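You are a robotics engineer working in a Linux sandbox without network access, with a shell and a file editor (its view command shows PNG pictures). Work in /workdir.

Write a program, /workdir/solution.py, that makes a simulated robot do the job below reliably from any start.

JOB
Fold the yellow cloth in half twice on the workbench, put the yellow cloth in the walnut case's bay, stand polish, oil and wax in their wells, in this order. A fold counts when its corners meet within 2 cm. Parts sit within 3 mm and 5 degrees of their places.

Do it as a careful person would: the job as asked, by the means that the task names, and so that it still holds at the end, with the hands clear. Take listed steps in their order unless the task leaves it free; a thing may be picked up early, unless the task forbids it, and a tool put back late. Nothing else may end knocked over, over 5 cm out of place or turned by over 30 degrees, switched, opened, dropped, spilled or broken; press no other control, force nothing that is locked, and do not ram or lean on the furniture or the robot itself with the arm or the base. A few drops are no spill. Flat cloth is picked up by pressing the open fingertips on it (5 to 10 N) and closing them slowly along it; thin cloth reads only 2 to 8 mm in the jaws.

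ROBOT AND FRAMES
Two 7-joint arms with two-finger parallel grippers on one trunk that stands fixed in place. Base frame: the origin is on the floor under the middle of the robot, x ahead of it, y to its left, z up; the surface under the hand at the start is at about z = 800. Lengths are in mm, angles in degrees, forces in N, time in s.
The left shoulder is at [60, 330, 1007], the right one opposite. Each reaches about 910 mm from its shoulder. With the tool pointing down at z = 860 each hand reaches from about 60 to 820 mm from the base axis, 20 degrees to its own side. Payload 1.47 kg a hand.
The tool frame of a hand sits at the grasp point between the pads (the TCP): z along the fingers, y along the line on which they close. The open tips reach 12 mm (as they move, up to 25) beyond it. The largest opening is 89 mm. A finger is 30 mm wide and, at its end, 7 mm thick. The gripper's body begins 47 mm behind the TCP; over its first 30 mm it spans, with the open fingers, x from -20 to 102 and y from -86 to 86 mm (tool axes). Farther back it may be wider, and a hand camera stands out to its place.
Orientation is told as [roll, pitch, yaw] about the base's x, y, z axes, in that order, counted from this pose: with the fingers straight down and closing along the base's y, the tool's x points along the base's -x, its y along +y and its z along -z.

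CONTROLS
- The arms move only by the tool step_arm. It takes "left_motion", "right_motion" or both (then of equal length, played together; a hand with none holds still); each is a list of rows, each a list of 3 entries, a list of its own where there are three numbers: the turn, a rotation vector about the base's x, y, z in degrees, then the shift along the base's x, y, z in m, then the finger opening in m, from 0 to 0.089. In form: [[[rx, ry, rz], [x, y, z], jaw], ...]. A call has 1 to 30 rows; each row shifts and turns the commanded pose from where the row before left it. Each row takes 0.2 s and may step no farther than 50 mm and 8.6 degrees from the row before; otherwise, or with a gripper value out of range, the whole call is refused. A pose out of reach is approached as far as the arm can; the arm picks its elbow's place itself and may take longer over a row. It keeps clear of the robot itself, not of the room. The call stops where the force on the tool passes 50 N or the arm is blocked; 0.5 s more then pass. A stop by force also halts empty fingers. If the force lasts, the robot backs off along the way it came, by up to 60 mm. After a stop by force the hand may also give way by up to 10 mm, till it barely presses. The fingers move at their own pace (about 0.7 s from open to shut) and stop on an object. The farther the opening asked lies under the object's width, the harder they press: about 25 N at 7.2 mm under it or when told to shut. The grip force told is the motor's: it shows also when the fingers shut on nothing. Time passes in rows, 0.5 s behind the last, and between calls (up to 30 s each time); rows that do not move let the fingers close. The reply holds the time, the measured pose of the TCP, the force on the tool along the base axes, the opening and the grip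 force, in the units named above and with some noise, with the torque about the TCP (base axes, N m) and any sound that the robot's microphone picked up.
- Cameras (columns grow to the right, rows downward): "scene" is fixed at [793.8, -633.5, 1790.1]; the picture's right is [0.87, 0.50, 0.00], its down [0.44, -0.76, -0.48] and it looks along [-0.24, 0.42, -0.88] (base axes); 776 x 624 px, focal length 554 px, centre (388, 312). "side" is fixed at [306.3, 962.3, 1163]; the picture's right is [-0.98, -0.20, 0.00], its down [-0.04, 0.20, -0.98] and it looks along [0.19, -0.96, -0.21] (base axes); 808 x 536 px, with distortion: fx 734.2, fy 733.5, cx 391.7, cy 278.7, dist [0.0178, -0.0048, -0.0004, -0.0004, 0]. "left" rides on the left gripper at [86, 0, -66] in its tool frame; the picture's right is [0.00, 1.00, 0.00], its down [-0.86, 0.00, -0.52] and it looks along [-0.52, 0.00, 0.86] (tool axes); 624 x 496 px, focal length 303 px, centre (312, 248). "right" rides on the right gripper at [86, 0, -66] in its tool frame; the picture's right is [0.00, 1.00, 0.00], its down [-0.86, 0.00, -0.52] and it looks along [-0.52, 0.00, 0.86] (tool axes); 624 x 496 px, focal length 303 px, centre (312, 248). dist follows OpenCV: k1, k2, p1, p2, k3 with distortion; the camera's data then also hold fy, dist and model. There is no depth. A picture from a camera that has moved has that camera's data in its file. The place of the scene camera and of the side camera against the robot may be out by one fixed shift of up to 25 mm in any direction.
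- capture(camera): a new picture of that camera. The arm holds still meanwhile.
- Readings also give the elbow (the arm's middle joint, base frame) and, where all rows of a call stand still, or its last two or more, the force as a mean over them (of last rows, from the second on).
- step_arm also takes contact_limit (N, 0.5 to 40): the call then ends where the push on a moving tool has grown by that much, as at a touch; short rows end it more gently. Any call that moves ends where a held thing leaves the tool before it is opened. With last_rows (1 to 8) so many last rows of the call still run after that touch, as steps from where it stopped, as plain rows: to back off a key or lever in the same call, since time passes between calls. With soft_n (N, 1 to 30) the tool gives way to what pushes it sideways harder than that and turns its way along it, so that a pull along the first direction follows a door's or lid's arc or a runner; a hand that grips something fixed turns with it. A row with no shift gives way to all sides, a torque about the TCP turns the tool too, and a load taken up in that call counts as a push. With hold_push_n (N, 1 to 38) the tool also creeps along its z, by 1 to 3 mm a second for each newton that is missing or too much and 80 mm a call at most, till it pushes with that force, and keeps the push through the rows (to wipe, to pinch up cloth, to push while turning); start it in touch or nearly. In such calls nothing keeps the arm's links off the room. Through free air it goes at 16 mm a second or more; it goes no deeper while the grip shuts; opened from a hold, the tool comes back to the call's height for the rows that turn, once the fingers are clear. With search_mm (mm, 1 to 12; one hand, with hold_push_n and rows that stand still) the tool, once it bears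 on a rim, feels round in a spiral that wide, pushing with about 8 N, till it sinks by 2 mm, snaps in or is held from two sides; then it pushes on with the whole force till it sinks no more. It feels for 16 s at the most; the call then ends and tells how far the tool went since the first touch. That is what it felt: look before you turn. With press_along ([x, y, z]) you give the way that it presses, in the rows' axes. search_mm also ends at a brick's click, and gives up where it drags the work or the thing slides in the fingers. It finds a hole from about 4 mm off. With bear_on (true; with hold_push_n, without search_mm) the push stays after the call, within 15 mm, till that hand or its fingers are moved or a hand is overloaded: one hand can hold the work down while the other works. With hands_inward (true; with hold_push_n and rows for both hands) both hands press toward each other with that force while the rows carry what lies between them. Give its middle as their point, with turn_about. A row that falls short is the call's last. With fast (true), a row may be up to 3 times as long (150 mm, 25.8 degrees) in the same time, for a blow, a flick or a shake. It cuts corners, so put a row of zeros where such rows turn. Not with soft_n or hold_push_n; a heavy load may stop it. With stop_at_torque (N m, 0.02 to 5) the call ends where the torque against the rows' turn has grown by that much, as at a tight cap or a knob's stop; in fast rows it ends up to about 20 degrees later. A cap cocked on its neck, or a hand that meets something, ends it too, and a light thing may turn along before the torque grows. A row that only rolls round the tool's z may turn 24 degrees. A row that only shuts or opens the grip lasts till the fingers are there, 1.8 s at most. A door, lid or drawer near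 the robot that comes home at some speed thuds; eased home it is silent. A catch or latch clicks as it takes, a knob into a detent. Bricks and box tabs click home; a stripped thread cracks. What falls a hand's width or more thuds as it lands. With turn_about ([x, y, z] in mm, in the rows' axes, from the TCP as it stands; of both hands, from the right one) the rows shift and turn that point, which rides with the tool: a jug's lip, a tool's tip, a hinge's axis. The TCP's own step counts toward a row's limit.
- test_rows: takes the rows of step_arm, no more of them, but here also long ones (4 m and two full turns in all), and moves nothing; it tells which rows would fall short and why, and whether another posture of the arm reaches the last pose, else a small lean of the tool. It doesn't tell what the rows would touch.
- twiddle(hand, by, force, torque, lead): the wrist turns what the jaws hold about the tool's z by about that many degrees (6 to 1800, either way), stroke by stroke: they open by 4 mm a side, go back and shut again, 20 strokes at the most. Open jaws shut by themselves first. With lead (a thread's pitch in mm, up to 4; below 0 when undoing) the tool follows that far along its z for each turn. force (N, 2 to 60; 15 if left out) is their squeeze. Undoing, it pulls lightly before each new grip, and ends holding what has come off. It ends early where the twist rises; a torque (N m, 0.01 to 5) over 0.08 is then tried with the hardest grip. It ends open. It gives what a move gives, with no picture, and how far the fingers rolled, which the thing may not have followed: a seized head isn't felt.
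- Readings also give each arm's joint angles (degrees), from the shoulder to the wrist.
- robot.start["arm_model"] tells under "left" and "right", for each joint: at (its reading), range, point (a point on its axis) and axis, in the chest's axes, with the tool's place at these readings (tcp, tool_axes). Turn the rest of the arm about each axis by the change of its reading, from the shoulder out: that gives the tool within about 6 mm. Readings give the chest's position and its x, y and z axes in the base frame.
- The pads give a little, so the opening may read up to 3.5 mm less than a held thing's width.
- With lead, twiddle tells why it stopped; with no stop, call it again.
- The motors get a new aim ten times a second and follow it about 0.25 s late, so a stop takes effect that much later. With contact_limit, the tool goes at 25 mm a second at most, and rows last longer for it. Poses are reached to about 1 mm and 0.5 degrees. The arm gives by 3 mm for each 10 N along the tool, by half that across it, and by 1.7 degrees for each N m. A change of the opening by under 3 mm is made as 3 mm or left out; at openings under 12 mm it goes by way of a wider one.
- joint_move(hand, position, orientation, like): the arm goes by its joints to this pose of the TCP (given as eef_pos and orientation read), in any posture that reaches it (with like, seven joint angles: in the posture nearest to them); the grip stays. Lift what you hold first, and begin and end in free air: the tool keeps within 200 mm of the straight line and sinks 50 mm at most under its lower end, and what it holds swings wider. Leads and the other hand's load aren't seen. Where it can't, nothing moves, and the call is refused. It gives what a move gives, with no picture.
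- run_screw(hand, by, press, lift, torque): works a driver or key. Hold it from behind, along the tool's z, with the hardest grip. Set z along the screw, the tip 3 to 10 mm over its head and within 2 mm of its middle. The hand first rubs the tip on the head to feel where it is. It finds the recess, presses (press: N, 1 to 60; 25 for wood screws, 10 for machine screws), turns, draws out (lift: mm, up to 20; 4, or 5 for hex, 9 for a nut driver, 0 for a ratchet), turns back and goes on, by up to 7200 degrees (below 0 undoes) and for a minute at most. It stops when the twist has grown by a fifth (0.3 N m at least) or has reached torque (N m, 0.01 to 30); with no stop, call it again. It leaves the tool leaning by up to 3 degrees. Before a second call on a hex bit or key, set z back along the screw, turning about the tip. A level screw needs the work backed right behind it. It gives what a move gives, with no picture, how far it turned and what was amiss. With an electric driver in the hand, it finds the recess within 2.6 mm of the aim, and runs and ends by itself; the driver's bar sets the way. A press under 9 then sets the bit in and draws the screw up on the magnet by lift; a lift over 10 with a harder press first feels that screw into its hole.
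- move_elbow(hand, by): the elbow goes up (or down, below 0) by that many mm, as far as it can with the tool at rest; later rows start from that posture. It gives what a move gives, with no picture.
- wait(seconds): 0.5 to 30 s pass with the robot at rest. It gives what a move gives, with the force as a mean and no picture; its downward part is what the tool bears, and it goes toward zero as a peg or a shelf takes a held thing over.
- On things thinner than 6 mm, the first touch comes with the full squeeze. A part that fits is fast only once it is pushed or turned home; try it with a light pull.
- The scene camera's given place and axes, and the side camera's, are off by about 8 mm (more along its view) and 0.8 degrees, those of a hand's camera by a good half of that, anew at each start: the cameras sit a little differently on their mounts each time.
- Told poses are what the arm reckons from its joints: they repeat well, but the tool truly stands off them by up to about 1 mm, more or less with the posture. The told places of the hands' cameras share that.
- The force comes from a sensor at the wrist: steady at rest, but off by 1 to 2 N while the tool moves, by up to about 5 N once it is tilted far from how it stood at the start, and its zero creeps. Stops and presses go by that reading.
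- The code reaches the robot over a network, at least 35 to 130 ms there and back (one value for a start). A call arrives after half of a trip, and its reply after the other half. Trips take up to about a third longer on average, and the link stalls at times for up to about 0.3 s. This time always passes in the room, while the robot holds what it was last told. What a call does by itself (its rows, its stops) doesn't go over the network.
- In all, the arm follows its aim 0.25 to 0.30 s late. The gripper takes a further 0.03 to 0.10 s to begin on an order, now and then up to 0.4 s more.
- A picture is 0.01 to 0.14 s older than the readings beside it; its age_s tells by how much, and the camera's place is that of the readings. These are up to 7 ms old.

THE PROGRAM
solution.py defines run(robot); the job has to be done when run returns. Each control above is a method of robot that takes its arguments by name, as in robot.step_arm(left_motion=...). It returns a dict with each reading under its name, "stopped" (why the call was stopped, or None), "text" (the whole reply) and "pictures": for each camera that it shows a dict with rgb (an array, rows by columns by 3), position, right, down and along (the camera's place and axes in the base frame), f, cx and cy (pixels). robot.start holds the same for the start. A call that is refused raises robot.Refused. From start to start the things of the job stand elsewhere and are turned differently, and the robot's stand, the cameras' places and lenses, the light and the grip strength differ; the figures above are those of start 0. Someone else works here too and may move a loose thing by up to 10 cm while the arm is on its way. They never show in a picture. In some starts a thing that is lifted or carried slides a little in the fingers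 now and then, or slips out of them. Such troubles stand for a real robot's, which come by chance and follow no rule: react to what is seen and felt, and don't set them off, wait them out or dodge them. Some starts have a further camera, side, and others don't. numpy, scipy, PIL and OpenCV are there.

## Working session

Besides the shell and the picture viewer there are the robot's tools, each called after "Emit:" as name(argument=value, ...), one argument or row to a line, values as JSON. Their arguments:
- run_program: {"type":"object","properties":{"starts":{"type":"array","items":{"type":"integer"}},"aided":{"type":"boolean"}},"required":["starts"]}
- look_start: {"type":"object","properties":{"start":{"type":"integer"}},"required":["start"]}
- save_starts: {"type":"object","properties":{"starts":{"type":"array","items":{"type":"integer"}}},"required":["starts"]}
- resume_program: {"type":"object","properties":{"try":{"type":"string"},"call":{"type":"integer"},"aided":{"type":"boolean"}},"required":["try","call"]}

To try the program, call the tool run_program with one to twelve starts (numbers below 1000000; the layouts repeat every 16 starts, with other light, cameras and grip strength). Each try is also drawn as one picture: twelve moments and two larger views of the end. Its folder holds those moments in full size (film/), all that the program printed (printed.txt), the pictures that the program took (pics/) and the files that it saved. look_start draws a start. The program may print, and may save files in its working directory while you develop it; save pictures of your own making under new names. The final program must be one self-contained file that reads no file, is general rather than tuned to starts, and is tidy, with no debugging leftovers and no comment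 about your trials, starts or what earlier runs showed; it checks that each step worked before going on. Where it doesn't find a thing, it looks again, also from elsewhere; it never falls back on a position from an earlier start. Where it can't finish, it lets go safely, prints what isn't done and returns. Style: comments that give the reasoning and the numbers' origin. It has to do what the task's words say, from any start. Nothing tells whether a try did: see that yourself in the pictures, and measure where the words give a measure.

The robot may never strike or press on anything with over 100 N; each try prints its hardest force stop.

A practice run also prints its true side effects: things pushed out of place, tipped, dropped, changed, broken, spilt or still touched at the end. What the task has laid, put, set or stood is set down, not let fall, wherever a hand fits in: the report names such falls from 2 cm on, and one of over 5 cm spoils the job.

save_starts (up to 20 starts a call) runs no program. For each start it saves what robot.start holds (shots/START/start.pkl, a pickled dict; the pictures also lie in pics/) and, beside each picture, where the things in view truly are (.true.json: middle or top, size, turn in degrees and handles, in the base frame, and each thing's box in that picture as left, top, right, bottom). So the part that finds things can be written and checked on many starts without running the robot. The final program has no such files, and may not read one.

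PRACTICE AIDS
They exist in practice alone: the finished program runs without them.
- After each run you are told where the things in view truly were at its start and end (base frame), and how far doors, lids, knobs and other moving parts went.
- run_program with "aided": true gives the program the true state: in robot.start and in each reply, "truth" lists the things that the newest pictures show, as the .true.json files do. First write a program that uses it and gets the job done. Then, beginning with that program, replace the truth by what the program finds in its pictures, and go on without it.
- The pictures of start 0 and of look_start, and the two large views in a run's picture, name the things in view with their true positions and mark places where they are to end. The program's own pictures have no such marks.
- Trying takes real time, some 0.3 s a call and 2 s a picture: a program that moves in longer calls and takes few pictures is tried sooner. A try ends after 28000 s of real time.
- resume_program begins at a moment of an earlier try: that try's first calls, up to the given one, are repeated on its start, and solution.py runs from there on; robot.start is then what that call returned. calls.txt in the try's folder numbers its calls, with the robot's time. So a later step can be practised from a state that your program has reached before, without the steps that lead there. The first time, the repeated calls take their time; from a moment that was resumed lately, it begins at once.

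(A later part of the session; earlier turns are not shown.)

```bash
cd /workdir; ls; wc -l parts/*; cat mk.sh; cat parts/f_cloth.py
```

```text
an1.py
an10.py
an11.py
an12.py
an2.py
an3.py
an4.py
an5.py
an6.py
an7.py
an8.py
an9.py
crop.py
e1.py
e10.py
e11.py
e12.py
e13.py
e2.py
e3.py
e4.py
e5.py
e6.py
e7.py
e8.py
e9.py
ecommon.py
geo.py
lab.py
lib.py
log.txt
m1.py
m2.py
mk.sh
mock.py
mont.py
old
parts
pics
pk.py
q.sh
rs.py
runs
seq.py
sh.sh
sh2.sh
shots
show.sh
solution.py
start0
t1.py
t10.py
t11.py
t12.py
t13.py
t2.py
t20.py
t21.py
t3.py
t4.py
t5.py
t6.py
t7.py
t8.py
t9.py
tr.py
v
x1.py
x10.py
x11.py
x2.py
x3.py
x4.py
x5.py
x6.py
x7.py
x8.py
x9.py
x9c.py
xcommon.py
  338 parts/a_core.py
  139 parts/c_see.py
  110 parts/d_rigid.py
   24 parts/dev.py
   23 parts/dev2.py
   83 parts/e_shop.py
  546 parts/f_cloth.py
  176 parts/g_parts.py
 1439 total
#!/bin/bash
# mk.sh experiment.py ["extra code"]
( cat parts/a_core.py parts/dev.py parts/dev2.py parts/c_see.py parts/d_rigid.py parts/e_shop.py parts/f_cloth.py parts/g_*.py 2>/dev/null; echo "$2"; cat $1 ) > solution.py; python3 -m pyflakes solution.py 2>/dev/null | grep -v imported; python3 -c "import ast;ast.parse(open('solution.py').read())"


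def outward_of(hand):
    return 1 if hand == "left" else -1


def span(side):
    return np.linalg.norm(side.end - side.start)


def corners_of(sides):
    """Each corner's place, and the direction in which it points."""
    return [(sides[k].start, unit(sides[k].outward + sides[k - 1].outward)) for k in range(4)]


def strain(spots):
    """By how many millimetres upright hands would have to overreach to get to these spots."""
    return sum(max(stretch(hand, at(spot, REST), DOWN) - 630, 0) for hand, spot in spots.items())


def fingertips(hand, spot, z, yaw, jaw=0, pitch=0):
    """The way point that has the fingertips over `spot` and their lowest corner at z, however the
    hand has to lean to reach there."""
    p = at(spot, z + TIP)
    for _ in range(3):
        axes = leaned(hand, p, euler(0, pitch, yaw))
        p = at(spot, z + np.abs(axes[2, :2]) @ (FINGER / 2, jaw / 2 + 7)) - TIP * axes[:, 2]
    return dict(p=p, roll=0, pitch=pitch, yaw=yaw, jaw=jaw)


class Folder:
    """Spreads the cloth, folds it twice and draws it into the bay."""
    HELD = 0.9          # a pleat of one layer reads 1.9 mm in the jaws, empty jaws about 0
    DOUBLE = 2.5        # and a pleat of two layers 2.7 mm or more
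    NEAT, MENDABLE = 9.5, 17.0      # half of the 20 mm allowed is left for layers that are hidden
    LEAN = {"left": 25, "right": -15}   # so leaned, both hands have room on a fold 145 mm long

    def __init__(self, shop):
        self.shop, self.arms = shop, shop.arms
        # The cloth is worked on left of the case, as near the robot's middle as there is room.
        self.edge = shop.case[1] + CASE[0] / 2
        self.spot = vec(shop.front + 180, max(self.edge + 215, 0))
        self.place = self.spot + vec(170, 200)
        self.held, self.missed = [], []     # where the hands last let go, and where they got no hold
        self.view = None                    # the newest picture of the cloth
        self.chance = np.random.default_rng(0)

    def holding(self):
        return min(map(self.arms.width, HANDS)) > self.HELD

    def outline(self, distance=480, z=BENCH + 3):
        """The cloth's whole outline, seen from above where it was last known to be."""
        looks, partial = [self.place] + [self.spot + vec(100, y) for y in (0, 300, -300)], None
        for _ in range(7):
            if not looks:
                break
            target = looks.pop(0)
            hand = "left" if target[1] > self.spot[1] + 120 else "right"
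            self.view = self.shop.look(hand, at(target, z), distance)
            found, whole = cloth_outline(self.view, target, z, self.shop.front)
            if found is not None:
                self.place = rectangle(found)[0]
                if whole or partial is not None and distance > 520:
                    shot(self.view, found, z)  #D
                    return evenly(found)
                looks.insert(0, self.place)
                partial = found
            distance = 520 if distance < 520 else 540
        raise Unfinished("the cloth was not found")

    def reach_down(self, plan):
        """Moves the hands that are named, and keeps the other one out of their way."""
        idle = {hand: [self.shop.aside(hand, self.spot[1] - 100)] for hand in HANDS if hand not in plan}
        return self.arms.travel({**plan, **idle})

    def press(self, hands, push):
        """Lowers the fingertips until every hand bears down."""
        for rows in (6, 4, 4):
            self.arms.move({hand: [dict(rows=rows)] for hand in hands}, hold_push_n=push)
            if min(self.arms.force(hand)[2] for hand in hands) > 0.45 * push:
                break

    def pinch(self, spots, yaws, width):
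        """Presses the open fingertips on the cloth and shuts them. Tells whether all hands hold it."""
        arms, push = self.arms, 9 if self.missed else 6
        if not self.reach_down({hand: [dict(fingertips(hand, spot, BENCH, yaws[hand], width), z=890)]
                                for hand, spot in spots.items()}):
            self.missed += spots.values()
            return False
        # Over the case the height is not known, so there the hands feel their way down.
        feel = any(on_case(spot, self.shop.case, CASE + width + 40) for spot in spots.values())
        arms.move({hand: [dict(z=836, pace=5 if feel else 28)] for hand in spots}, **(dict(contact_limit=5) if feel else {}))
        self.press(spots, push)
        arms.move({hand: [dict(jaw=0, rows=2)] for hand in spots}, hold_push_n=push)
        arms.move({hand: [dict(z=arms.position(hand)[2] + 16)] for hand in spots})
        empty = [spot for hand, spot in spots.items() if arms.width(hand) < self.HELD]
        if empty:
            self.missed += empty
            self.let_go(spots)
        return not empty

    def let_go(self, hands, jaw=36):
        self.arms.move({hand: [dict(jaw=jaw), dict(z=self.arms.aim[hand][2] + 75, pace=38)] for hand in hands})

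    def take_back(self, hands):
        """After a mishap on the way, lowers the cloth onto the bench wherever it is held."""
        log('TAKEBACK')  #D
        aim = self.arms.aim
        shift = vec(self.spot[0] - np.mean([aim[hand][0] for hand in hands]), 0)
        self.arms.travel({hand: [dict(z=1150), dict(p=at(aim[hand][:2] + shift, 1150)), dict(z=REST + 24, pace=30)]
                          for hand in hands})
        self.place = self.spot

    def swing(self, middle, z):
        """Brings both hands up to z, then side by side about `middle`. They keep their distance and
        turn with the line between them. Tells whether both arrive with the cloth; if not, it is put down."""
        left, right = (self.arms.aim[hand] for hand in HANDS)
        start, between = (left[:2] + right[:2]) / 2, left[:2] - right[:2]
        angle, half = wrap(90 - heading(between)), np.linalg.norm(between) / 2
        legs = 1 + int(abs(angle) / 15)
        arrived = self.arms.travel({hand: [dict(z=z, pace=40)] + [
            dict(p=at(start + (middle - start) * t + outward_of(hand) * half * direction(heading(between) + angle * t), z),
                 yaw=self.arms.aim[hand][5] + angle * t, pace=40) for t in np.arange(1, legs + 1) / legs]
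            for hand in HANDS}, laden=True)
        if arrived and self.holding():
            return True
        self.take_back(HANDS)
        self.let_go(HANDS)
        return False

    def sweep(self, hands, toward, way):
        """Takes the hands through (distance along `toward`, height of the fingertips) pairs."""
        arms = self.arms
        arrived = arms.travel({hand: [dict(rows=2)] + [dict(p=at(arms.aim[hand][:2] + toward * s, REST + h), pace=28)
                                                       for s, h in way] for hand in hands})
        if not arrived and max(arms.position(hand)[2] for hand in hands) > REST + 40:
            self.take_back(hands)
        self.held, self.missed = [arms.aim[hand][:2].copy() for hand in hands], []

    def lay(self, hands, toward, length, run, height=8):
        """Lays down what hangs `length` long from the fingertips while the hands go `run` along
        `toward`. The hem is drawn along as it touches, so that it trails and is not tucked under."""
        self.sweep(hands, toward, ((0.6 * (run - length) + 15, length - 20), (run - 35, height + 22), (run, height)))

    def draw_on(self, high, depth, height=8):
        """Lowers the hanging cloth in front of the bench until the fingertips are `high` above it,
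        and draws it over the edge to `depth` behind. The edge combs out corners that are turned under."""
        gap = self.shop.front - np.mean([self.arms.aim[hand][0] for hand in HANDS])
        self.sweep(HANDS, vec(1, 0), ((0, high), (gap + high, max(0.2 * high + 12, height)), (gap + depth, height)))

    def smooth(self, corners, floor=BENCH):
        """Strokes shut fingertips out toward corners, given as {hand: (place, outward)}, and presses these flat."""
        arms, plan = self.arms, {}
        for hand, (place, outward) in corners.items():
            yaw = arms.yaw_for(hand, place, 0, period=1, prefer=180 + 90 * outward_of(hand))
            end = fingertips(hand, place - outward * 14, floor, yaw)["p"][:2]
            plan[hand] = [dict(p=at(end - outward * 60, 890), roll=0, pitch=0, yaw=yaw, jaw=0),
                          dict(z=floor + TIP + 9, pace=28), dict(p=at(end, floor + TIP + 7), pace=14)]
        self.reach_down(plan)
        arms.move({hand: [dict(rows=5)] for hand in corners}, hold_push_n=3)
        arms.move({hand: [dict(z=890, pace=35)] for hand in corners})

    def smooth_all(self, corners):
        """Smooths the corners, two at a time where the hands have room."""
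        corners = sorted(corners, key=lambda corner: -corner[0][0])
        while corners:
            pair = sorted(corners[:2], key=lambda corner: -corner[0][1])
            if len(pair) == 2 and pair[0][0][1] - pair[1][0][1] > 230:
                self.smooth(dict(zip(HANDS, pair)))
                del corners[:2]
            else:
                corner = corners.pop(0)
                self.smooth({"left" if corner[0][1] > 120 else "right": corner})

    def doubt(self, place):
        return sum(np.linalg.norm(place - spot) < 60 for spot in self.missed)

    def trailed(self, place):
        """What hung lowest is most often a corner, and lies farthest from where the hands let go."""
        return min([250] + [np.linalg.norm(place - p) for p in self.held]) / 250

    def hang(self, tip, inset=27):
        """Hangs the cloth from one tip and lays it down at full length: its own corners then jut out."""
        doubt = self.doubt(tip.place)
        spot = tip.place + tip.inward * (inset + 12 * doubt)
        yaw = self.arms.yaw_for("left", spot, heading(tip.inward) + 90 + 70 * doubt, prefer=150)
        if self.pinch({"left": spot}, {"left": yaw}, 44):
            toward = direction(80)
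            self.arms.travel({"left": [dict(z=1050), dict(p=at(self.spot - toward * 235, 1225), yaw=170)]})
            self.lay(["left"], toward, 370, 430)
            self.let_go(["left"])
            self.place = self.spot

    def abreast(self, spots):
        """The line between two spots, the yaws that pinch pleats along it, and whether the hands
        have room there. Side by side they need 120 mm, and 75 more for a camera that a wrist's
        stop keeps from pointing outward."""
        between = spots["left"] - spots["right"]
        line = 90 + wrap(heading(between) - 90)
        wanted = {"left": line + 180, "right": line}
        yaws = {hand: self.arms.yaw_for(hand, spots[hand], line, prefer=wanted[hand]) for hand in HANDS}
        return line, yaws, np.linalg.norm(between) > 120 + sum(75 for hand in HANDS if abs(yaws[hand] - wanted[hand]) > 90)

    def shake_out(self, spots, outward, is_hem):
        """Lifts the cloth by two spots near its rim, which lies `outward` of them, and lays it down."""
        arms = self.arms
        line, yaws, _ = self.abreast(spots)
        log('ROUND', is_hem, int(line))  #D
        if not self.pinch(spots, yaws, 36):
            return
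        # The side that was lifted leads, so the cloth keeps its face and the tail is not turned over.
        onward = outward @ direction(line - 90) > 0
        toward, length = vec(1 if onward else -1, 0), CLOTH - 30 if is_hem else 295
        back, height = 12, 24
        start = self.shop.front + (-GAP if onward else 425)
        if not self.swing(vec(start, self.spot[1]), REST + length + 25):
            return
        if not is_hem:
            slack = (390 - arms.aim["left"][1] + arms.aim["right"][1]) / 2
            arms.move({hand: [dict(p=arms.aim[hand][:3] + vec(0, outward_of(hand) * slack, 0), pace=10)]
                       for hand in HANDS}, contact_limit=3)
            arms.move({hand: [dict(p=arms.aim[hand][:3] - vec(0, outward_of(hand) * 4, 0))] for hand in HANDS})
        log('LAY', toward[0])  #D
        if onward:
            self.draw_on(length - 70, length + 15, height)
        else:
            self.lay(HANDS, toward, length, 330, height)
        # The tail lands on a move backward, so that it trails too. Then the fingers open while they
        # press, the reverse of a pinch, and draw the pleat and the slack flat.
        arms.move({hand: [dict(p=at(arms.aim[hand][:2] - toward * back, 833), pace=8)] for hand in HANDS})
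        arms.move({hand: [dict(rows=5)] for hand in HANDS}, hold_push_n=4)
        arms.move({hand: [dict(p=arms.aim[hand][:3] + at(toward * 20, -1.5), jaw=40, rows=5),
                          dict(p=arms.aim[hand][:3] + at(toward * (back + 32), -1.5), pace=9)] for hand in HANDS}, hold_push_n=4)
        arms.move({hand: [dict(z=900, pace=38)] for hand in HANDS})
        self.place = self.spot

    def best_tips(self, rim, found, stale):
        """The two tips most likely to be neighbouring corners of the cloth: their score, the hands'
        spots, and which way the cloth ends. The longer nothing was gained, the more chance decides."""
        pairs = [(0.0, None, None)]
        for ends in itertools.combinations(sorted(found, key=lambda tip: -tip.place[1]), 2):
            # Deep in a square tip two corners may lie on one another; a pinch there takes the upper.
            spots = {hand: tip.place + tip.inward * (33 + 10 * self.doubt(tip.place) + stale * self.chance.uniform(0, 10))
                     for hand, tip in zip(HANDS, ends)}
            apart = np.linalg.norm(ends[0].place - ends[1].place)
            if apart > 420 or not self.abreast(spots)[2]:
                continue
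            off = min(bulge(rim, *ends), bulge(rim, *ends[::-1]))
            score = (sum(tip.square + 0.5 * self.trailed(tip.place) - 0.5 * self.doubt(tip.place) for tip in ends)
                     + 0.8 * np.exp(-((apart - 280) / 35) ** 2) - min(off, 90) / 150 - strain(spots) / 60
                     + (0.2 + 0.5 * stale) * self.chance.random())
< truncated lines 345-362 >
...           - strain(spots) / 40 + (0.2 + 0.5 * stale) * self.chance.random())
            options.append((score, spots, side.outward))
        return max(options, key=lambda option: option[0])[1:]

    def spread(self):
        """Lifts, lays and smooths the cloth until it lies flat. Gives its four sides."""
        shares, stale, smoothed = [0.0], 0, False
        for attempt in range(40):
            rim = self.outline()
            sides, share = four_sides(rim), area(rim) / CLOTH ** 2
            stale = 0 if share > max(shares) + 0.03 else min(stale + (not smoothed), 3)
            shares.append(share)
            nearly_open = sides and share > 0.7 and min(map(span, sides)) > 190 and max(side.wobble for side in sides) < 22
            if sides: log('flat?', share, [int(span(s)) for s in sides], [int(s.wobble) for s in sides], [int(s.blunt[0]) for s in sides])  #D
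            if nearly_open and share > 0.93:
                short = CLOTH - min(map(span, sides))
                blunt = max(max(side.blunt[0], side.wobble) for side in sides)
                if max(short, blunt) < (10 + min(attempt / 3, 5) if smoothed else 5.5):
                    # The cardboard begins 240 mm behind the front edge; no pinch takes across its step.
                    beyond = max(sides, key=lambda side: -side.outward[1])
                    beyond = (beyond.start[0] + beyond.end[0]) / 2 - self.shop.front - 185
                    if beyond < 20:
                        return sides
                    log('TUG', beyond)  #D
                    self.tug(sides, beyond)
                    continue
                if short < 24 and blunt < 35 and not smoothed:
                    log('SMOOTHING')  #D
                    self.smooth_all(corners_of(sides))
                    smoothed = True
                    continue
            smoothed = False
            if self.arms.now['time'] > V['until']: break  #D
            found = tips(rim)
            # Layers that are creased into one another come up together at every pinch near the rim.
            # Farther in a pinch takes the top one alone, and the others drop off.
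            if share < 0.9 and np.ptp(shares[-6:]) < 0.06:
                log('TOSS')  #D
                self.hang(max(found, key=lambda tip: tip.square + self.chance.random() / 2), 90)
                shares = [0.0]
                continue
            if nearly_open:
                self.shake_out(*self.best_hem(sides, stale), True)
                continue
            score, spots, outward = self.best_tips(rim, found, stale)
            if score > (0.2 if self.held else 1.5):
                self.shake_out(spots, outward, False)
            else:
                middle = rim.mean(0)
                self.hang(max(found, key=lambda tip: tip.square + np.linalg.norm(tip.place - middle) / 200 + self.trailed(tip.place)
                              - 0.4 * self.doubt(tip.place) + self.chance.random() / 3))
        raise Unfinished("the cloth could not be spread")

    def tug(self, sides, by):
        """Presses on the two near corners and draws the flat cloth `by` mm toward the robot."""
        arms, near = self.arms, min(sides, key=lambda side: side.outward[0])
        inward = unit(near.end - near.start) * 25
        spots = dict(zip(HANDS, (near.start + inward, near.end - inward)))
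        self.reach_down({hand: [dict(p=at(spot - near.outward * 25, 890), roll=0, pitch=0, jaw=0,
                                     yaw=180 + 90 * outward_of(hand)), dict(z=833, pace=28)] for hand, spot in spots.items()})
        self.press(HANDS, 5)
        arms.move({hand: [dict(p=arms.aim[hand][:3] - vec(by, 0, 1.5), pace=9)] for hand in HANDS}, hold_push_n=5)
        arms.move({hand: [dict(z=890, pace=35)] for hand in HANDS})
        self.place = self.place - vec(by, 0)

    def fold_once(self, sides):
        """Lifts the cloth by the middles of its left and right hem, so that both halves hang, and
        draws them onto the bench together. Tells whether that went as planned."""
        spots = {}
        for hand in HANDS:
            side = max(sides, key=lambda side: outward_of(hand) * side.outward[1])
            spots[hand] = (side.start + side.end) / 2 - side.outward * 18
        line = heading(spots["left"] - spots["right"])
        log('M1')  #D
        if not (self.pinch(spots, {"left": line + 180, "right": line}, 40)
                and self.swing(vec(self.shop.front - GAP, np.clip(self.edge + 90, 0, 40)), 985)):
            return False
        self.draw_on(60, 195)
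        self.let_go(HANDS)
        self.place = np.mean(self.held, 0) - vec(60, 0)
        log('FOLD1')  #D
        return True

    def sides(self, distance, z=BENCH + 5):
        """The folded cloth's sides: the far one, then the left, the near and the right one."""
        sides = four_sides(self.outline(distance, z))
        if not sides:
            return None
        first = max(range(4), key=lambda k: sides[k].outward[0])
        return sides[first:] + sides[:first]

    def strip(self):
        """The sides of the cloth if it lies neatly folded once. If it is folded askew it is opened."""
        sides = self.sides(400)
        tell('seen1', sides)  #D
        if not sides:
            return None
        misses = np.abs([span(side) - size for side, size in zip(sides, (CLOTH, CLOTH / 2) * 2)])
        if max(misses[::2]) < 11.5 and max(misses[1::2]) < 7.5 and max(sides[2].blunt + tuple(side.wobble for side in sides)) < 10:
            return sides
        log('REJECT')  #D
        if max(misses) < 35:
            near, inward = sides[2], unit(sides[2].end - sides[2].start) * 35
            spots = dict(zip(HANDS, (near.start + inward - near.outward * 38, near.end - inward - near.outward * 38)))
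            self.shake_out(spots, -near.outward, True)
        return None

    def packet(self, z=BENCH + 5):
        """The sides of the twice folded cloth, and about how far its layers stand apart. Its own
        corners lie at the near left, so a layer that juts out there lengthens both of those sides."""
        sides = self.sides(320, z)
        tell('seen2', sides)  #D
        if not sides:
            return None, np.inf
        misses = [span(side) - CLOTH / 2 for side in sides]
        fault = max(*np.abs(misses), 0.8 * (misses[1] + misses[2]), *sides[2].blunt, *(1.4 * side.wobble for side in sides))
        log('fault', fault)  #D
        return sides, fault

    def fold_again(self, sides):
        """Lifts the folded cloth by the middles of its hems and its spine, and draws both halves
        onto the bench together. Tells whether that went as planned."""
        arms, plan, poses = self.arms, {}, {}
        spine, hem = ((side.start + side.end) / 2 for side in sides[::2])
        along = unit(spine - hem)
        yaw = 180 + heading(along)
        log('M2', {'v_': '-'})  #D
        # Upright fingertips pinch up the top layer alone. Leaned, they stand on their corners, and
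        # the two hands' bodies have room. The opening spans a whole crease on either side.
        for hand, spot, lean in (("left", hem - along * 11, 25), ("right", spine - along * 6, -15)):
            axes = turn(at(-left_of(along) * lean, 0)) @ euler(0, 0, yaw)
            p = poses[hand] = at(spot, BENCH) - (TIP - 2) * axes[:, 2] + np.sign(lean) * FINGER / 2 * axes[:, 0]
            plan[hand] = [dict(angles(axes, yaw), p=p + UP * 60, jaw=45), dict(p=p - axes[:, 2] * 8, pace=25)]
        if not self.reach_down(plan):
            return False
        # The right hand pins the spine. The left one feels the bare bench in front of the hems, and
        # slides in at their height, so that it meets both of them.
        self.press(HANDS, 5)
        level = arms.position("left")[2] + 1.2
        for again, inset in enumerate((5, 8)):
            if again:
                log('SHUT', [(arms.width(h), int(arms.now[h + '_grasp_force'])) for h in HANDS])  #D
                arms.move({"left": [dict(jaw=45, rows=4)]}, hold_push_n=5)
            arms.move({"left": [dict(z=level + 4, rows=2)]})
            arms.recount("left")
            arms.move({"left": [dict(p=at(poses["left"], level), rows=2),
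                                dict(p=at(poses["left"][:2] + along * (11 + inset), level), pace=4)]})
            self.press(HANDS, 8)
            arms.move({hand: [dict(jaw=0, rows=2)] for hand in HANDS}, hold_push_n=8)
            if arms.width("left") > self.DOUBLE:
                break
        arms.move({hand: [dict(z=880, pace=15)] for hand in HANDS})
        log('UP', [(arms.width(h), int(arms.now[h + '_grasp_force'])) for h in HANDS])  #D
        return self.lay_packet()

    def lay_packet(self):
        """Draws the cloth that hangs by its second fold onto the bench. Its four layers splay, so
        they are lowered well clear of the edge."""
        if not self.swing(vec(self.shop.front - GAP - 18, 0), 985):
            return False
        self.draw_on(80, 185, 12)
        self.let_go(HANDS)
        self.place = np.mean(self.held, 0) - vec(60, 0)
        log('FOLD2')  #D
        return True

    def take_lip(self, sides):
        """The second fold keeps the shape of the jaws and stands up as a lip. Takes this by its
        ends and lifts the cloth. Tells whether both hands hold it."""
        arms, fold, hands = self.arms, sides[0], HANDS
        across = left_of(fold.outward)
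        spots = {"left": fold.end - across * 16, "right": fold.start + across * 18}

        def over(hand, height, jaw):
            return fingertips(hand, spots[hand] - fold.outward * 10, BENCH + height,
                              heading(fold.outward) + 90, jaw, self.LEAN[hand])

        if not self.reach_down({hand: [over(hand, 60, 40)] for hand in HANDS}):
            return False
        # The fingertips stay clear of the flat layers, which they would slide over one another.
        # Only a hand that gets too little of the lip tries lower.
        for height, jaw in ((4, 40), (1.5, 30), (0, 30)):
            arms.move({hand: [dict(jaw=jaw), dict(over(hand, height, jaw), pace=15)] for hand in hands})
            arms.move({hand: [dict(jaw=0, rows=2)] for hand in hands})
            log('LIP', [(arms.width(h), int(arms.now[h + '_grasp_force'])) for h in HANDS])  #D
            hands = [hand for hand in hands if arms.width(hand) < 1.8]
            if not hands:
                break
        if self.holding():
            arms.move({hand: [dict(p=arms.aim[hand][:3] + at(-fold.outward * back, up), pace=pace)
                              for back, up, pace in ((5, 30, 12), (55, 145, 25))] for hand in HANDS})
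            if self.holding():
                return True
            self.take_back(HANDS)
        self.let_go(HANDS)
        return False

    def neaten(self):
        """The pinch leaves the inner layers looser than the outer. Lifted by the lip and drawn over
        the edge again they settle, and corners hidden underneath are combed out. Tells whether
        the cloth then lies neatly folded."""
        combed = False
        for _ in range(4):
            sides, fault = self.packet()
            if combed and fault < self.NEAT:
                return True
            if fault > self.MENDABLE:
                break
            log('NEATEN')  #D
            combed = self.take_lip(sides) and self.lay_packet()
        return False

    def draw_in(self):
        """Draws the hanging cloth over the case's near wall, which combs its layers back, and lets
        go in the bay."""
        arms, case = self.arms, self.shop.case
        forward = direction(case[2] + 90)
        # The cloth's middle trails the fingertips by 66 mm, and they need 25 mm of room to open.
        # Where the bay is at the left hand's limit, the cloth goes toward its near left corner.
        far = np.clip((np.linalg.norm(placed(BAY_MIDDLE, case) - SHOULDER["left"][:2]) - 800) / 80, 0, 1)
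        goal = placed(BAY_MIDDLE + vec(-2, 59) - far * vec(8, 5), case)
        left, right = (arms.position(hand) + TIP * arms.axes(hand)[:, 2] for hand in HANDS)
        half = left_of(forward) * np.linalg.norm(left - right) / 2
        # Distance before the goal, height over the bay's floor, and pace. The hem comes down just
        # in front of the wall, which stands 160 mm before the goal.
        way = ((190, 155, 35), (180, 122, 20), (113, 92, 20), (40, 38, 20), (0, 8, 12))
        arrived = arms.travel({hand: [dict(fingertips(hand, goal - forward * s + half * outward_of(hand), CASE_FLOOR + h,
                                                      heading(forward) + 90, 0, self.LEAN[hand]), pace=pace)
                                      for s, h, pace in way] for hand in HANDS}, laden=True)
        log('DRAWN', arrived, [(arms.width(h), int(arms.now[h + '_grasp_force'])) for h in HANDS])  #D
        self.place = goal - forward * 66
        if not arrived and max(arms.position(hand)[2] for hand in HANDS) > CASE_TOP + TIP + 20:
            self.take_back(HANDS)
        self.let_go(HANDS, 30)

    def stow(self):
        """Puts the folded cloth in the bay. Tells whether it lies there, still folded; if not, it
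        is taken out again."""
        for _ in range(2):
            self.shop.overview()
            sides, fault = self.packet()
            log('CARRY')  #D
            if fault > self.MENDABLE:
                break
            if self.take_lip(sides):
                self.draw_in()
                self.shop.overview()
                log('STOWED')  #D
                sides, fault = self.packet(CASE_FLOOR + 6)
                if fault < self.NEAT and on_case(np.array([side.start for side in sides]),
                                                 self.shop.case, BAY + 6, BAY_MIDDLE).all():
                    log('GOOD')  #D
                    if self.arms.now['time'] < V['again']: self.take_out(); break  #D
                    return True
                self.take_out()
                break
        return False

    def take_out(self):
        """Lifts the cloth off the case by its middle and lays it on the bench."""
        for _ in range(3):
            spot = self.outline(400, CASE_FLOOR).mean(0)
            if not on_case(spot, self.shop.case, CASE + 120):
                return
            log('TAKEOUT')  #D
            if self.pinch({"right": spot}, {"right": 180}, 60):
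                start = vec(self.spot[0] - 40, self.spot[1] - 150)
                self.arms.travel({"right": [dict(z=1150, pace=30), dict(p=at(start, 1150))]})
                self.lay(["right"], vec(0, 1), 250, 280)
                self.let_go(["right"])
                self.place = self.spot

    def fold_and_stow(self):
        for _ in range(14):
            sides = self.fold_once(self.spread()) and self.strip()
            if sides and self.fold_again(sides) and self.neaten() and self.stow():
                return
        raise Unfinished("the cloth does not lie folded in the bay")
```

```bash
cd /workdir; sed -n 240,268p parts/f_cloth.py; cat parts/a_core.py
```

```text
        pairs = [(0.0, None, None)]
        for ends in itertools.combinations(sorted(found, key=lambda tip: -tip.place[1]), 2):
            # Deep in a square tip two corners may lie on one another; a pinch there takes the upper.
            spots = {hand: tip.place + tip.inward * (33 + 10 * self.doubt(tip.place) + stale * self.chance.uniform(0, 10))
                     for hand, tip in zip(HANDS, ends)}
            apart = np.linalg.norm(ends[0].place - ends[1].place)
            if apart > 420 or not self.abreast(spots)[2]:
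                continue
            off = min(bulge(rim, *ends), bulge(rim, *ends[::-1]))
            score = (sum(tip.square + 0.5 * self.trailed(tip.place) - 0.5 * self.doubt(tip.place) for tip in ends)
                     + 0.8 * np.exp(-((apart - 280) / 35) ** 2) - min(off, 90) / 150 - strain(spots) / 60
                     + (0.2 + 0.5 * stale) * self.chance.random())
            pairs.append((score, spots, sum(spots.values()) / 2 - rim.mean(0)))
        return max(pairs, key=lambda pair: pair[0])

    def best_hem(self, sides, stale):
        """Of a nearly open cloth, the hands' spots at the side to lift it by, and that side's outward.
        A flap drops open only where it hangs lowest, so this is a whole side across from the faults."""
        options = []
        for side, across in zip(sides, sides[2:] + sides[:2]):
            along = unit(side.end - side.start)
            ends = [side.end - along * 27, side.start + along * 27]
            near = side.outward[0] < -0.7
            spots = {hand: end - side.outward * (30 + 5 * self.doubt(end))
                     for hand, end in zip(HANDS, ends[::-1] if near else ends)}
            # A corner that stays bunched however often it hangs is taken in hand instead.
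            faults = (sum(across.blunt) - sum(side.blunt)) * (1 if stale < 3 else self.chance.uniform(-1.5, 1))
            score = (-abs(span(side) - CLOTH) / 15 - side.wobble / 8 + faults / 15
                     + sum(0.7 * self.trailed(end) - self.doubt(end) for end in ends) - 0.4 * near
import itertools
import re
from collections import namedtuple

import cv2
import numpy as np
from scipy.ndimage import gaussian_filter1d, minimum_filter1d
from scipy.optimize import least_squares
from scipy.spatial.transform import Rotation

HANDS = ("left", "right")
SHOULDER = {"left": np.array([60.0, 330.0, 1007.0]), "right": np.array([60.0, -330.0, 1007.0])}
DOWN = np.diag([-1.0, 1.0, -1.0])   # tool axes at roll = pitch = yaw = 0
UP = np.array([0.0, 0.0, 1.0])
CAMERA = np.array([86.0, 0.0, -66.0])
OPEN, FINGER = 89.0, 30.0
ABREAST = 61.0      # back to back, the hands work this far on either side of their middle
TIP = 25.0          # the nearly shut fingertips lie this far beyond the TCP
BENCH, CARDBOARD = 800.0, 804.0
REST = BENCH + TIP  # the TCP's height when the fingertips touch the bench
CLOTH = 289.0
GAP = 30.0          # the hanging cloth, some 30 mm thick, is lowered this far in front of the bench
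# The case's own frame: first along its length toward the wells, then away from the robot.
CASE, BAY, BAY_MIDDLE = np.array([284.0, 200.0]), np.array([190.0, 184.0]), np.array([-40.0, 0.0])
CASE_TOP, CASE_FLOOR = 832.0, 812.0
# Heights count from a part's foot: `shoulder` is where its colour shows from above, `grip` where the
# TCP takes it so that the fingertips end above the case and the gripper's body above the other parts.
Part = namedtuple("Part", "name width height cap shoulder grip well seat colour")
PARTS = (Part("polish", 35.0, 100.0, 19.3, 74.0, 62.0, 37.4, (99.3, 67.7), (-0.2, 0.37, 1.0)),
         Part("oil", 27.0, 85.0, 19.3, 60.0, 64.0, 29.4, (99.3, 9.7), (-1.0, -0.55, -0.35)),
         Part("wax", 48.0, 37.0, 47.3, 37.0, 45.0, 50.5, (99.3, -60.3), (-0.2, -0.14, -0.45)))


def vec(*values):
    return np.array(values, float)


def unit(v):
    return v / max(np.linalg.norm(v), 1e-9)


def at(xy, z):
    return vec(xy[0], xy[1], z)


def heading(v):
    return float(np.degrees(np.arctan2(v[1], v[0])))


def direction(degrees):
    return vec(np.cos(np.radians(degrees)), np.sin(np.radians(degrees)))


def left_of(v):
    return vec(-v[1], v[0])


def wrap(degrees, period=360.0):
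    return (degrees + period / 2) % period - period / 2


def euler(roll, pitch, yaw):
    return Rotation.from_euler("xyz", [roll, pitch, yaw], degrees=True).as_matrix() @ DOWN


def angles(axes, yaw):
    """Roll, pitch and yaw of the tool's axes, the yaw being counted near the given one."""
    roll, pitch, turned = Rotation.from_matrix(axes @ DOWN).as_euler("xyz", degrees=True)
    return dict(roll=roll, pitch=pitch, yaw=yaw + wrap(turned - yaw))


def turn(rotvec):
    return Rotation.from_rotvec(rotvec, degrees=True).as_matrix()


def turn_between(a, b):
    return Rotation.from_matrix(b @ a.T).as_rotvec(degrees=True)


def stretch(hand, p, axes):
    """Distance from the shoulder to the wrist. By the arm model the wrist lies 247 mm behind
    the TCP and 76 mm beside the tool's axis, and at most 649 mm from the shoulder."""
    back = p - 247 * axes[:, 2] - SHOULDER[hand]
    along = back @ axes[:, 2]
    return np.hypot(along, np.linalg.norm(back - along * axes[:, 2]) - 76)


def leaned(hand, p, axes):
    """The tool's axes, leaned just enough to keep the wrist in easy reach: no farther than 630 mm
    from the shoulder, and no nearer than 165, as the elbow is fully bent at about 150."""
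    out = unit((p - SHOULDER[hand])[:2])
    wanted = np.clip(stretch(hand, p, axes), 165, 630)
    sense = np.sign(stretch(hand, p, axes) - wanted)
    hinge = vec(out[1], -out[0], 0) * sense
    low, high = 0.0, 70.0
    for _ in range(10 if sense else 0):
        middle = (low + high) / 2
        if sense * (stretch(hand, p, turn(hinge * middle) @ axes) - wanted) > 0:
            low = middle
        else:
            high = middle
    return turn(hinge * high) @ axes


def azimuth(hand, p):
    return heading(np.asarray(p)[:2] - SHOULDER[hand][:2])


class Arms:
    """Moves the two hands through way points and keeps the newest readings.

    A hand's aim is the array x, y, z, roll, pitch, yaw, jaw. The yaw is not wrapped: the last
    joint's stop lies where the yaw equals the hand's azimuth from its shoulder, so yaws are kept
    between that and a full turn more, and a move never winds through the stop."""
    FIELDS = {"roll": 3, "pitch": 4, "yaw": 5, "jaw": 6}

    def __init__(self, robot):
        self.robot, self.now = robot, robot.start
        self.aim, self.sent, self.left_over = {}, {}, {}
        for hand in HANDS:
            p, (roll, pitch, yaw) = self.position(hand), self.now[hand + "_orientation"]
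            joint = self.now[hand + "_joint angles"][6] * (1 if hand == "left" else -1)
            guess = azimuth(hand, p) + 180 + joint
            jaw = 0.0 if self.width(hand) < 12 else min(OPEN, self.width(hand))
            self.aim[hand] = vec(*p, roll, pitch, guess + wrap(yaw - guess), jaw)
            self.sent[hand] = (p, self.axes(hand))

    def position(self, hand):
        return vec(*self.now[hand + "_eef_pos"])

    def axes(self, hand):
        return euler(*self.now[hand + "_orientation"])

    def force(self, hand):
        return vec(*self.now[hand + "_force"])

    def width(self, hand):
        return self.now[hand + "_gripper_width"]

    def way(self, hand, points):
        aims = [self.aim[hand].copy()]
        for point in points:
            aim = aims[-1].copy()
            if "p" in point:
                aim[:3] = point["p"]
            if "z" in point:
                aim[2] = point["z"]
            for name, index in self.FIELDS.items():
                aim[index] = point.get(name, aim[index])
            aims.append(aim)
        return aims

    @staticmethod
    def pose(hand, aim):
        return aim[:3].copy(), leaned(hand, aim[:3], euler(*aim[3:6]))

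    def leg(self, hand, start, a, b, count):
        """Poses and openings of `count` even rows from aim a to aim b; the hand is at `start`."""
        first = self.pose(hand, a)
        shift, twist = start[0] - first[0], turn_between(first[1], start[1])
        steps = []
        for t in np.arange(1, count + 1) / count:
            aim = a + (b - a) * t
            p, axes = self.pose(hand, aim)
            steps.append((p + shift * (1 - t), turn(twist * (1 - t)) @ axes, aim))
        return steps

    @staticmethod
    def rows(start, steps):
        rows, (p, axes) = [], start
        for q, new, aim in steps:
            rows.append([turn_between(axes, new).tolist(), ((q - p) / 1000).tolist(),
                         float(np.clip(aim[6], 0, OPEN)) / 1000])
            p, axes = q, new
        return rows

    def move(self, plan, pace=48.0, spin=8.4, **options):
        """plan: {hand: [way point, ...]}, the hands' way points being reached together. A way
        point names what changes (p, z, roll, pitch, yaw, jaw) and may set its own pace (mm a row)
        or least number of rows. Returns why the move stopped, or None. `left_over` then holds the
        way points that were not reached."""
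        legs = max(len(points) for points in plan.values())
        plan = {hand: list(points) + [{}] * (legs - len(points)) for hand, points in plan.items()}
        aims = {hand: self.way(hand, points) for hand, points in plan.items()}
        steps, ends = {hand: [] for hand in plan}, []
        for k in range(legs):
            count = max(points[k].get("rows", 1) for points in plan.values())
            longest = min(points[k].get("pace", pace) for points in plan.values())
            starts = {hand: steps[hand][-1][:2] if k else self.sent[hand] for hand in plan}
            while True:
                new = {hand: self.leg(hand, starts[hand], aims[hand][k], aims[hand][k + 1], count)
                       for hand in plan}
                excess = max(max(np.linalg.norm(row[0]) / spin, 1000 * np.linalg.norm(row[1]) / longest)
                             for hand in plan for row in self.rows(starts[hand], new[hand]))
                if excess <= 1.0001:
                    break
                count = max(count + 1, int(count * excess))
            for hand in plan:
                steps[hand] += new[hand]
            ends.append(count + (ends[-1] if ends else 0))
        rows = {hand: self.rows(self.sent[hand], steps[hand]) for hand in plan}
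        stopped, done = None, ends[-1]
        for first in range(0, ends[-1], 30):
            self.now = self.robot.step_arm(
                **{hand + "_motion": rows[hand][first:first + 30] for hand in plan}, **options)
            stopped = self.now["stopped"]
            if stopped:
                row = re.search(r"row (\d+)", stopped)
                done = min(first + int(row.group(1)), ends[-1]) if row else first + 1
                break
        reached = int(np.searchsorted(ends, done))
        self.left_over = {hand: [dict(point, p=aim[:3], **{name: aim[i] for name, i in self.FIELDS.items()})
                                 for point, aim in zip(plan[hand][reached:], aims[hand][reached + 1:])]
                          for hand in plan}
        for hand in plan:
            *self.sent[hand], self.aim[hand] = steps[hand][done - 1]
            # After a stop, or short of a pose, the robot counts on from where the tool is. Under
            # load the tool stands off its order by up to 0.3 mm for each newton.
            slack = 2.0 + 0.5 * np.linalg.norm(self.force(hand))
            astray = np.linalg.norm(self.position(hand) - self.sent[hand][0]) > slack
            askew = np.linalg.norm(turn_between(self.axes(hand), self.sent[hand][1])) > slack * 0.6
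            if "hold_push_n" in options and not stopped:
                self.aim[hand][2] = self.sent[hand][0][2] = self.position(hand)[2] - 0.6 * options["hold_push_n"]
            elif stopped or astray or askew:
                self.recount(hand)
        return stopped

    def recount(self, hand):
        self.sent[hand] = (self.position(hand), self.axes(hand))
        self.aim[hand][:3] = self.position(hand)

    def raise_elbows(self):
        """An elbow creeps out sideways as its hand circles near the shoulder, and would sink onto
        things on the bench. Upright it stands about 290 mm above the shoulder."""
        for hand in HANDS:
            elbow = vec(*self.now[hand + "_elbow"]) - SHOULDER[hand]
            if elbow[2] < 215 and abs(elbow[:2] @ direction(azimuth(hand, self.position(hand)) + 90)) > 140:
                log('ELBOW', hand, elbow)  #D
                self.now = self.robot.move_elbow(hand=hand, by=float(min(290 - elbow[2], 150)))
                log('ELBOW now', vec(*self.now[hand + "_elbow"]) - SHOULDER[hand])  #D

    def travel(self, plan, laden=False):
        """A move through free air that goes on where a hand falls short or, unless it is to
        arrive `laden`, loses its load. Tells whether the hands arrived."""
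        self.raise_elbows()
        goals = {hand: self.pose(hand, self.way(hand, points)[-1]) for hand, points in plan.items()}
        for _ in range(4):
            stopped = self.move(plan)
            if stopped and (laden or "left the tool" not in stopped):
                return False
            if not stopped and all(np.linalg.norm(self.position(hand) - p) < 3.5
                                   and np.linalg.norm(turn_between(self.axes(hand), axes)) < 2.5
                                   for hand, (p, axes) in goals.items()):
                return True
            plan = self.left_over
        return False

    def yaw_for(self, hand, p, yaw, period=180.0, prefer=None):
        """Of the yaws that equal `yaw` up to `period`, the one nearest to `prefer` (the present
        one if not given) among those at least 20 degrees off the last joint's stop."""
        middle = azimuth(hand, p) + 180
        prefer = self.aim[hand][5] if prefer is None else prefer
        options = middle + wrap(yaw - middle, period) + period * np.arange(-360 // period, 360 // period + 1)
        return float(min(options, key=lambda y: (max(abs(y - middle), 160), abs(y - prefer))))


class View:
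    """A picture with its camera; maps between pixels and points of the base frame."""

    def __init__(self, picture, correction=None):
        self.picture, self.rgb = picture, np.ascontiguousarray(picture["rgb"])
        self.origin = np.array(picture["position"], float)
        self.axes = np.array([picture[k] for k in ("right", "down", "along")], float).T
        self.matrix = np.array([[picture["f"], 0, picture["cx"]],
                                [0, picture.get("fy", picture["f"]), picture["cy"]], [0, 0, 1]], float)
        self.dist = np.array(picture.get("dist", np.zeros(5)), float)
        if correction is not None:
            self.origin = self.origin + self.axes @ correction[:3]
            self.axes = self.axes @ turn(correction[3:6])

    def pixels(self, points):
        local = (np.asarray(points, float) - self.origin) @ self.axes
        depth = np.maximum(local[..., 2], 1e-3)
        x, y = local[..., 0] / depth, local[..., 1] / depth
        k1, k2, p1, p2, k3 = self.dist
        r2 = np.minimum(x * x + y * y, 4.0)
        gain = 1 + r2 * (k1 + r2 * (k2 + r2 * k3))
        x, y = (x * gain + 2 * p1 * x * y + p2 * (r2 + 2 * x * x),
                y * gain + p1 * (r2 + 2 * y * y) + 2 * p2 * x * y)
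        return np.stack([x, y], -1) * np.diag(self.matrix)[:2] + self.matrix[:2, 2]

    def rays(self, pixels):
        flat = cv2.undistortPoints(np.asarray(pixels, float).reshape(-1, 1, 2), self.matrix, self.dist)
        return np.c_[flat[:, 0], np.ones(len(flat))] @ self.axes.T

    def hidden(self):
        """The pixels that a hand's own open fingers and body cover: what is dark and joined to
        the picture's lower rim, and the lowest rows."""
        rows = len(self.rgb)
        dark = (cv2.GaussianBlur(self.rgb, (0, 0), 1.5).max(2) < 0.42 * np.percentile(self.rgb.max(2), 80))
        dark[:rows // 2] = False
        dark[int(0.88 * rows):] = True
        _, labels = cv2.connectedComponents(dark.astype(np.uint8))
        return cv2.dilate((labels == labels[-1, 0]).astype(np.uint8), np.ones((5, 5))) > 0

    def clear(self):
        """1 where the picture shows the room, away from its rim and the hand; else 0."""
        return cv2.erode((~self.hidden()).astype(np.float32), np.ones((7, 7)), borderValue=0)

    def on_plane(self, pixels, z):
        rays = self.rays(pixels)
        return self.origin[:2] + rays[:, :2] * ((z - self.origin[2]) / rays[:, 2])[:, None]


class Grid:
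    """A map of a level rectangle, seen from above with x up and y to the left."""

    def __init__(self, centre, half, step=1.0):
        half = np.broadcast_to(half, 2)
        self.top, self.step = np.asarray(centre, float)[:2] + half, step
        self.shape = tuple((2 * half / step).astype(int) + 1)

    def places(self, cells):
        """Base x, y of (column, row) cells."""
        return self.top - np.asarray(cells, float)[..., ::-1] * self.step

    def cells(self, places):
        return ((self.top - np.asarray(places, float)[..., :2]) / self.step)[..., ::-1]

    def all_places(self):
        return self.places(np.stack(np.meshgrid(np.arange(self.shape[1]), np.arange(self.shape[0])), -1))

    def draw(self, view, z, image=None):
        """The view's picture, or an image of its size, as it falls on the plane at height z."""
        places = self.all_places()
        pixels = view.pixels(np.dstack([places, np.full(self.shape, z)])).astype(np.float32)
        return cv2.remap(view.rgb if image is None else image, pixels[..., 0], pixels[..., 1], cv2.INTER_LINEAR)
```

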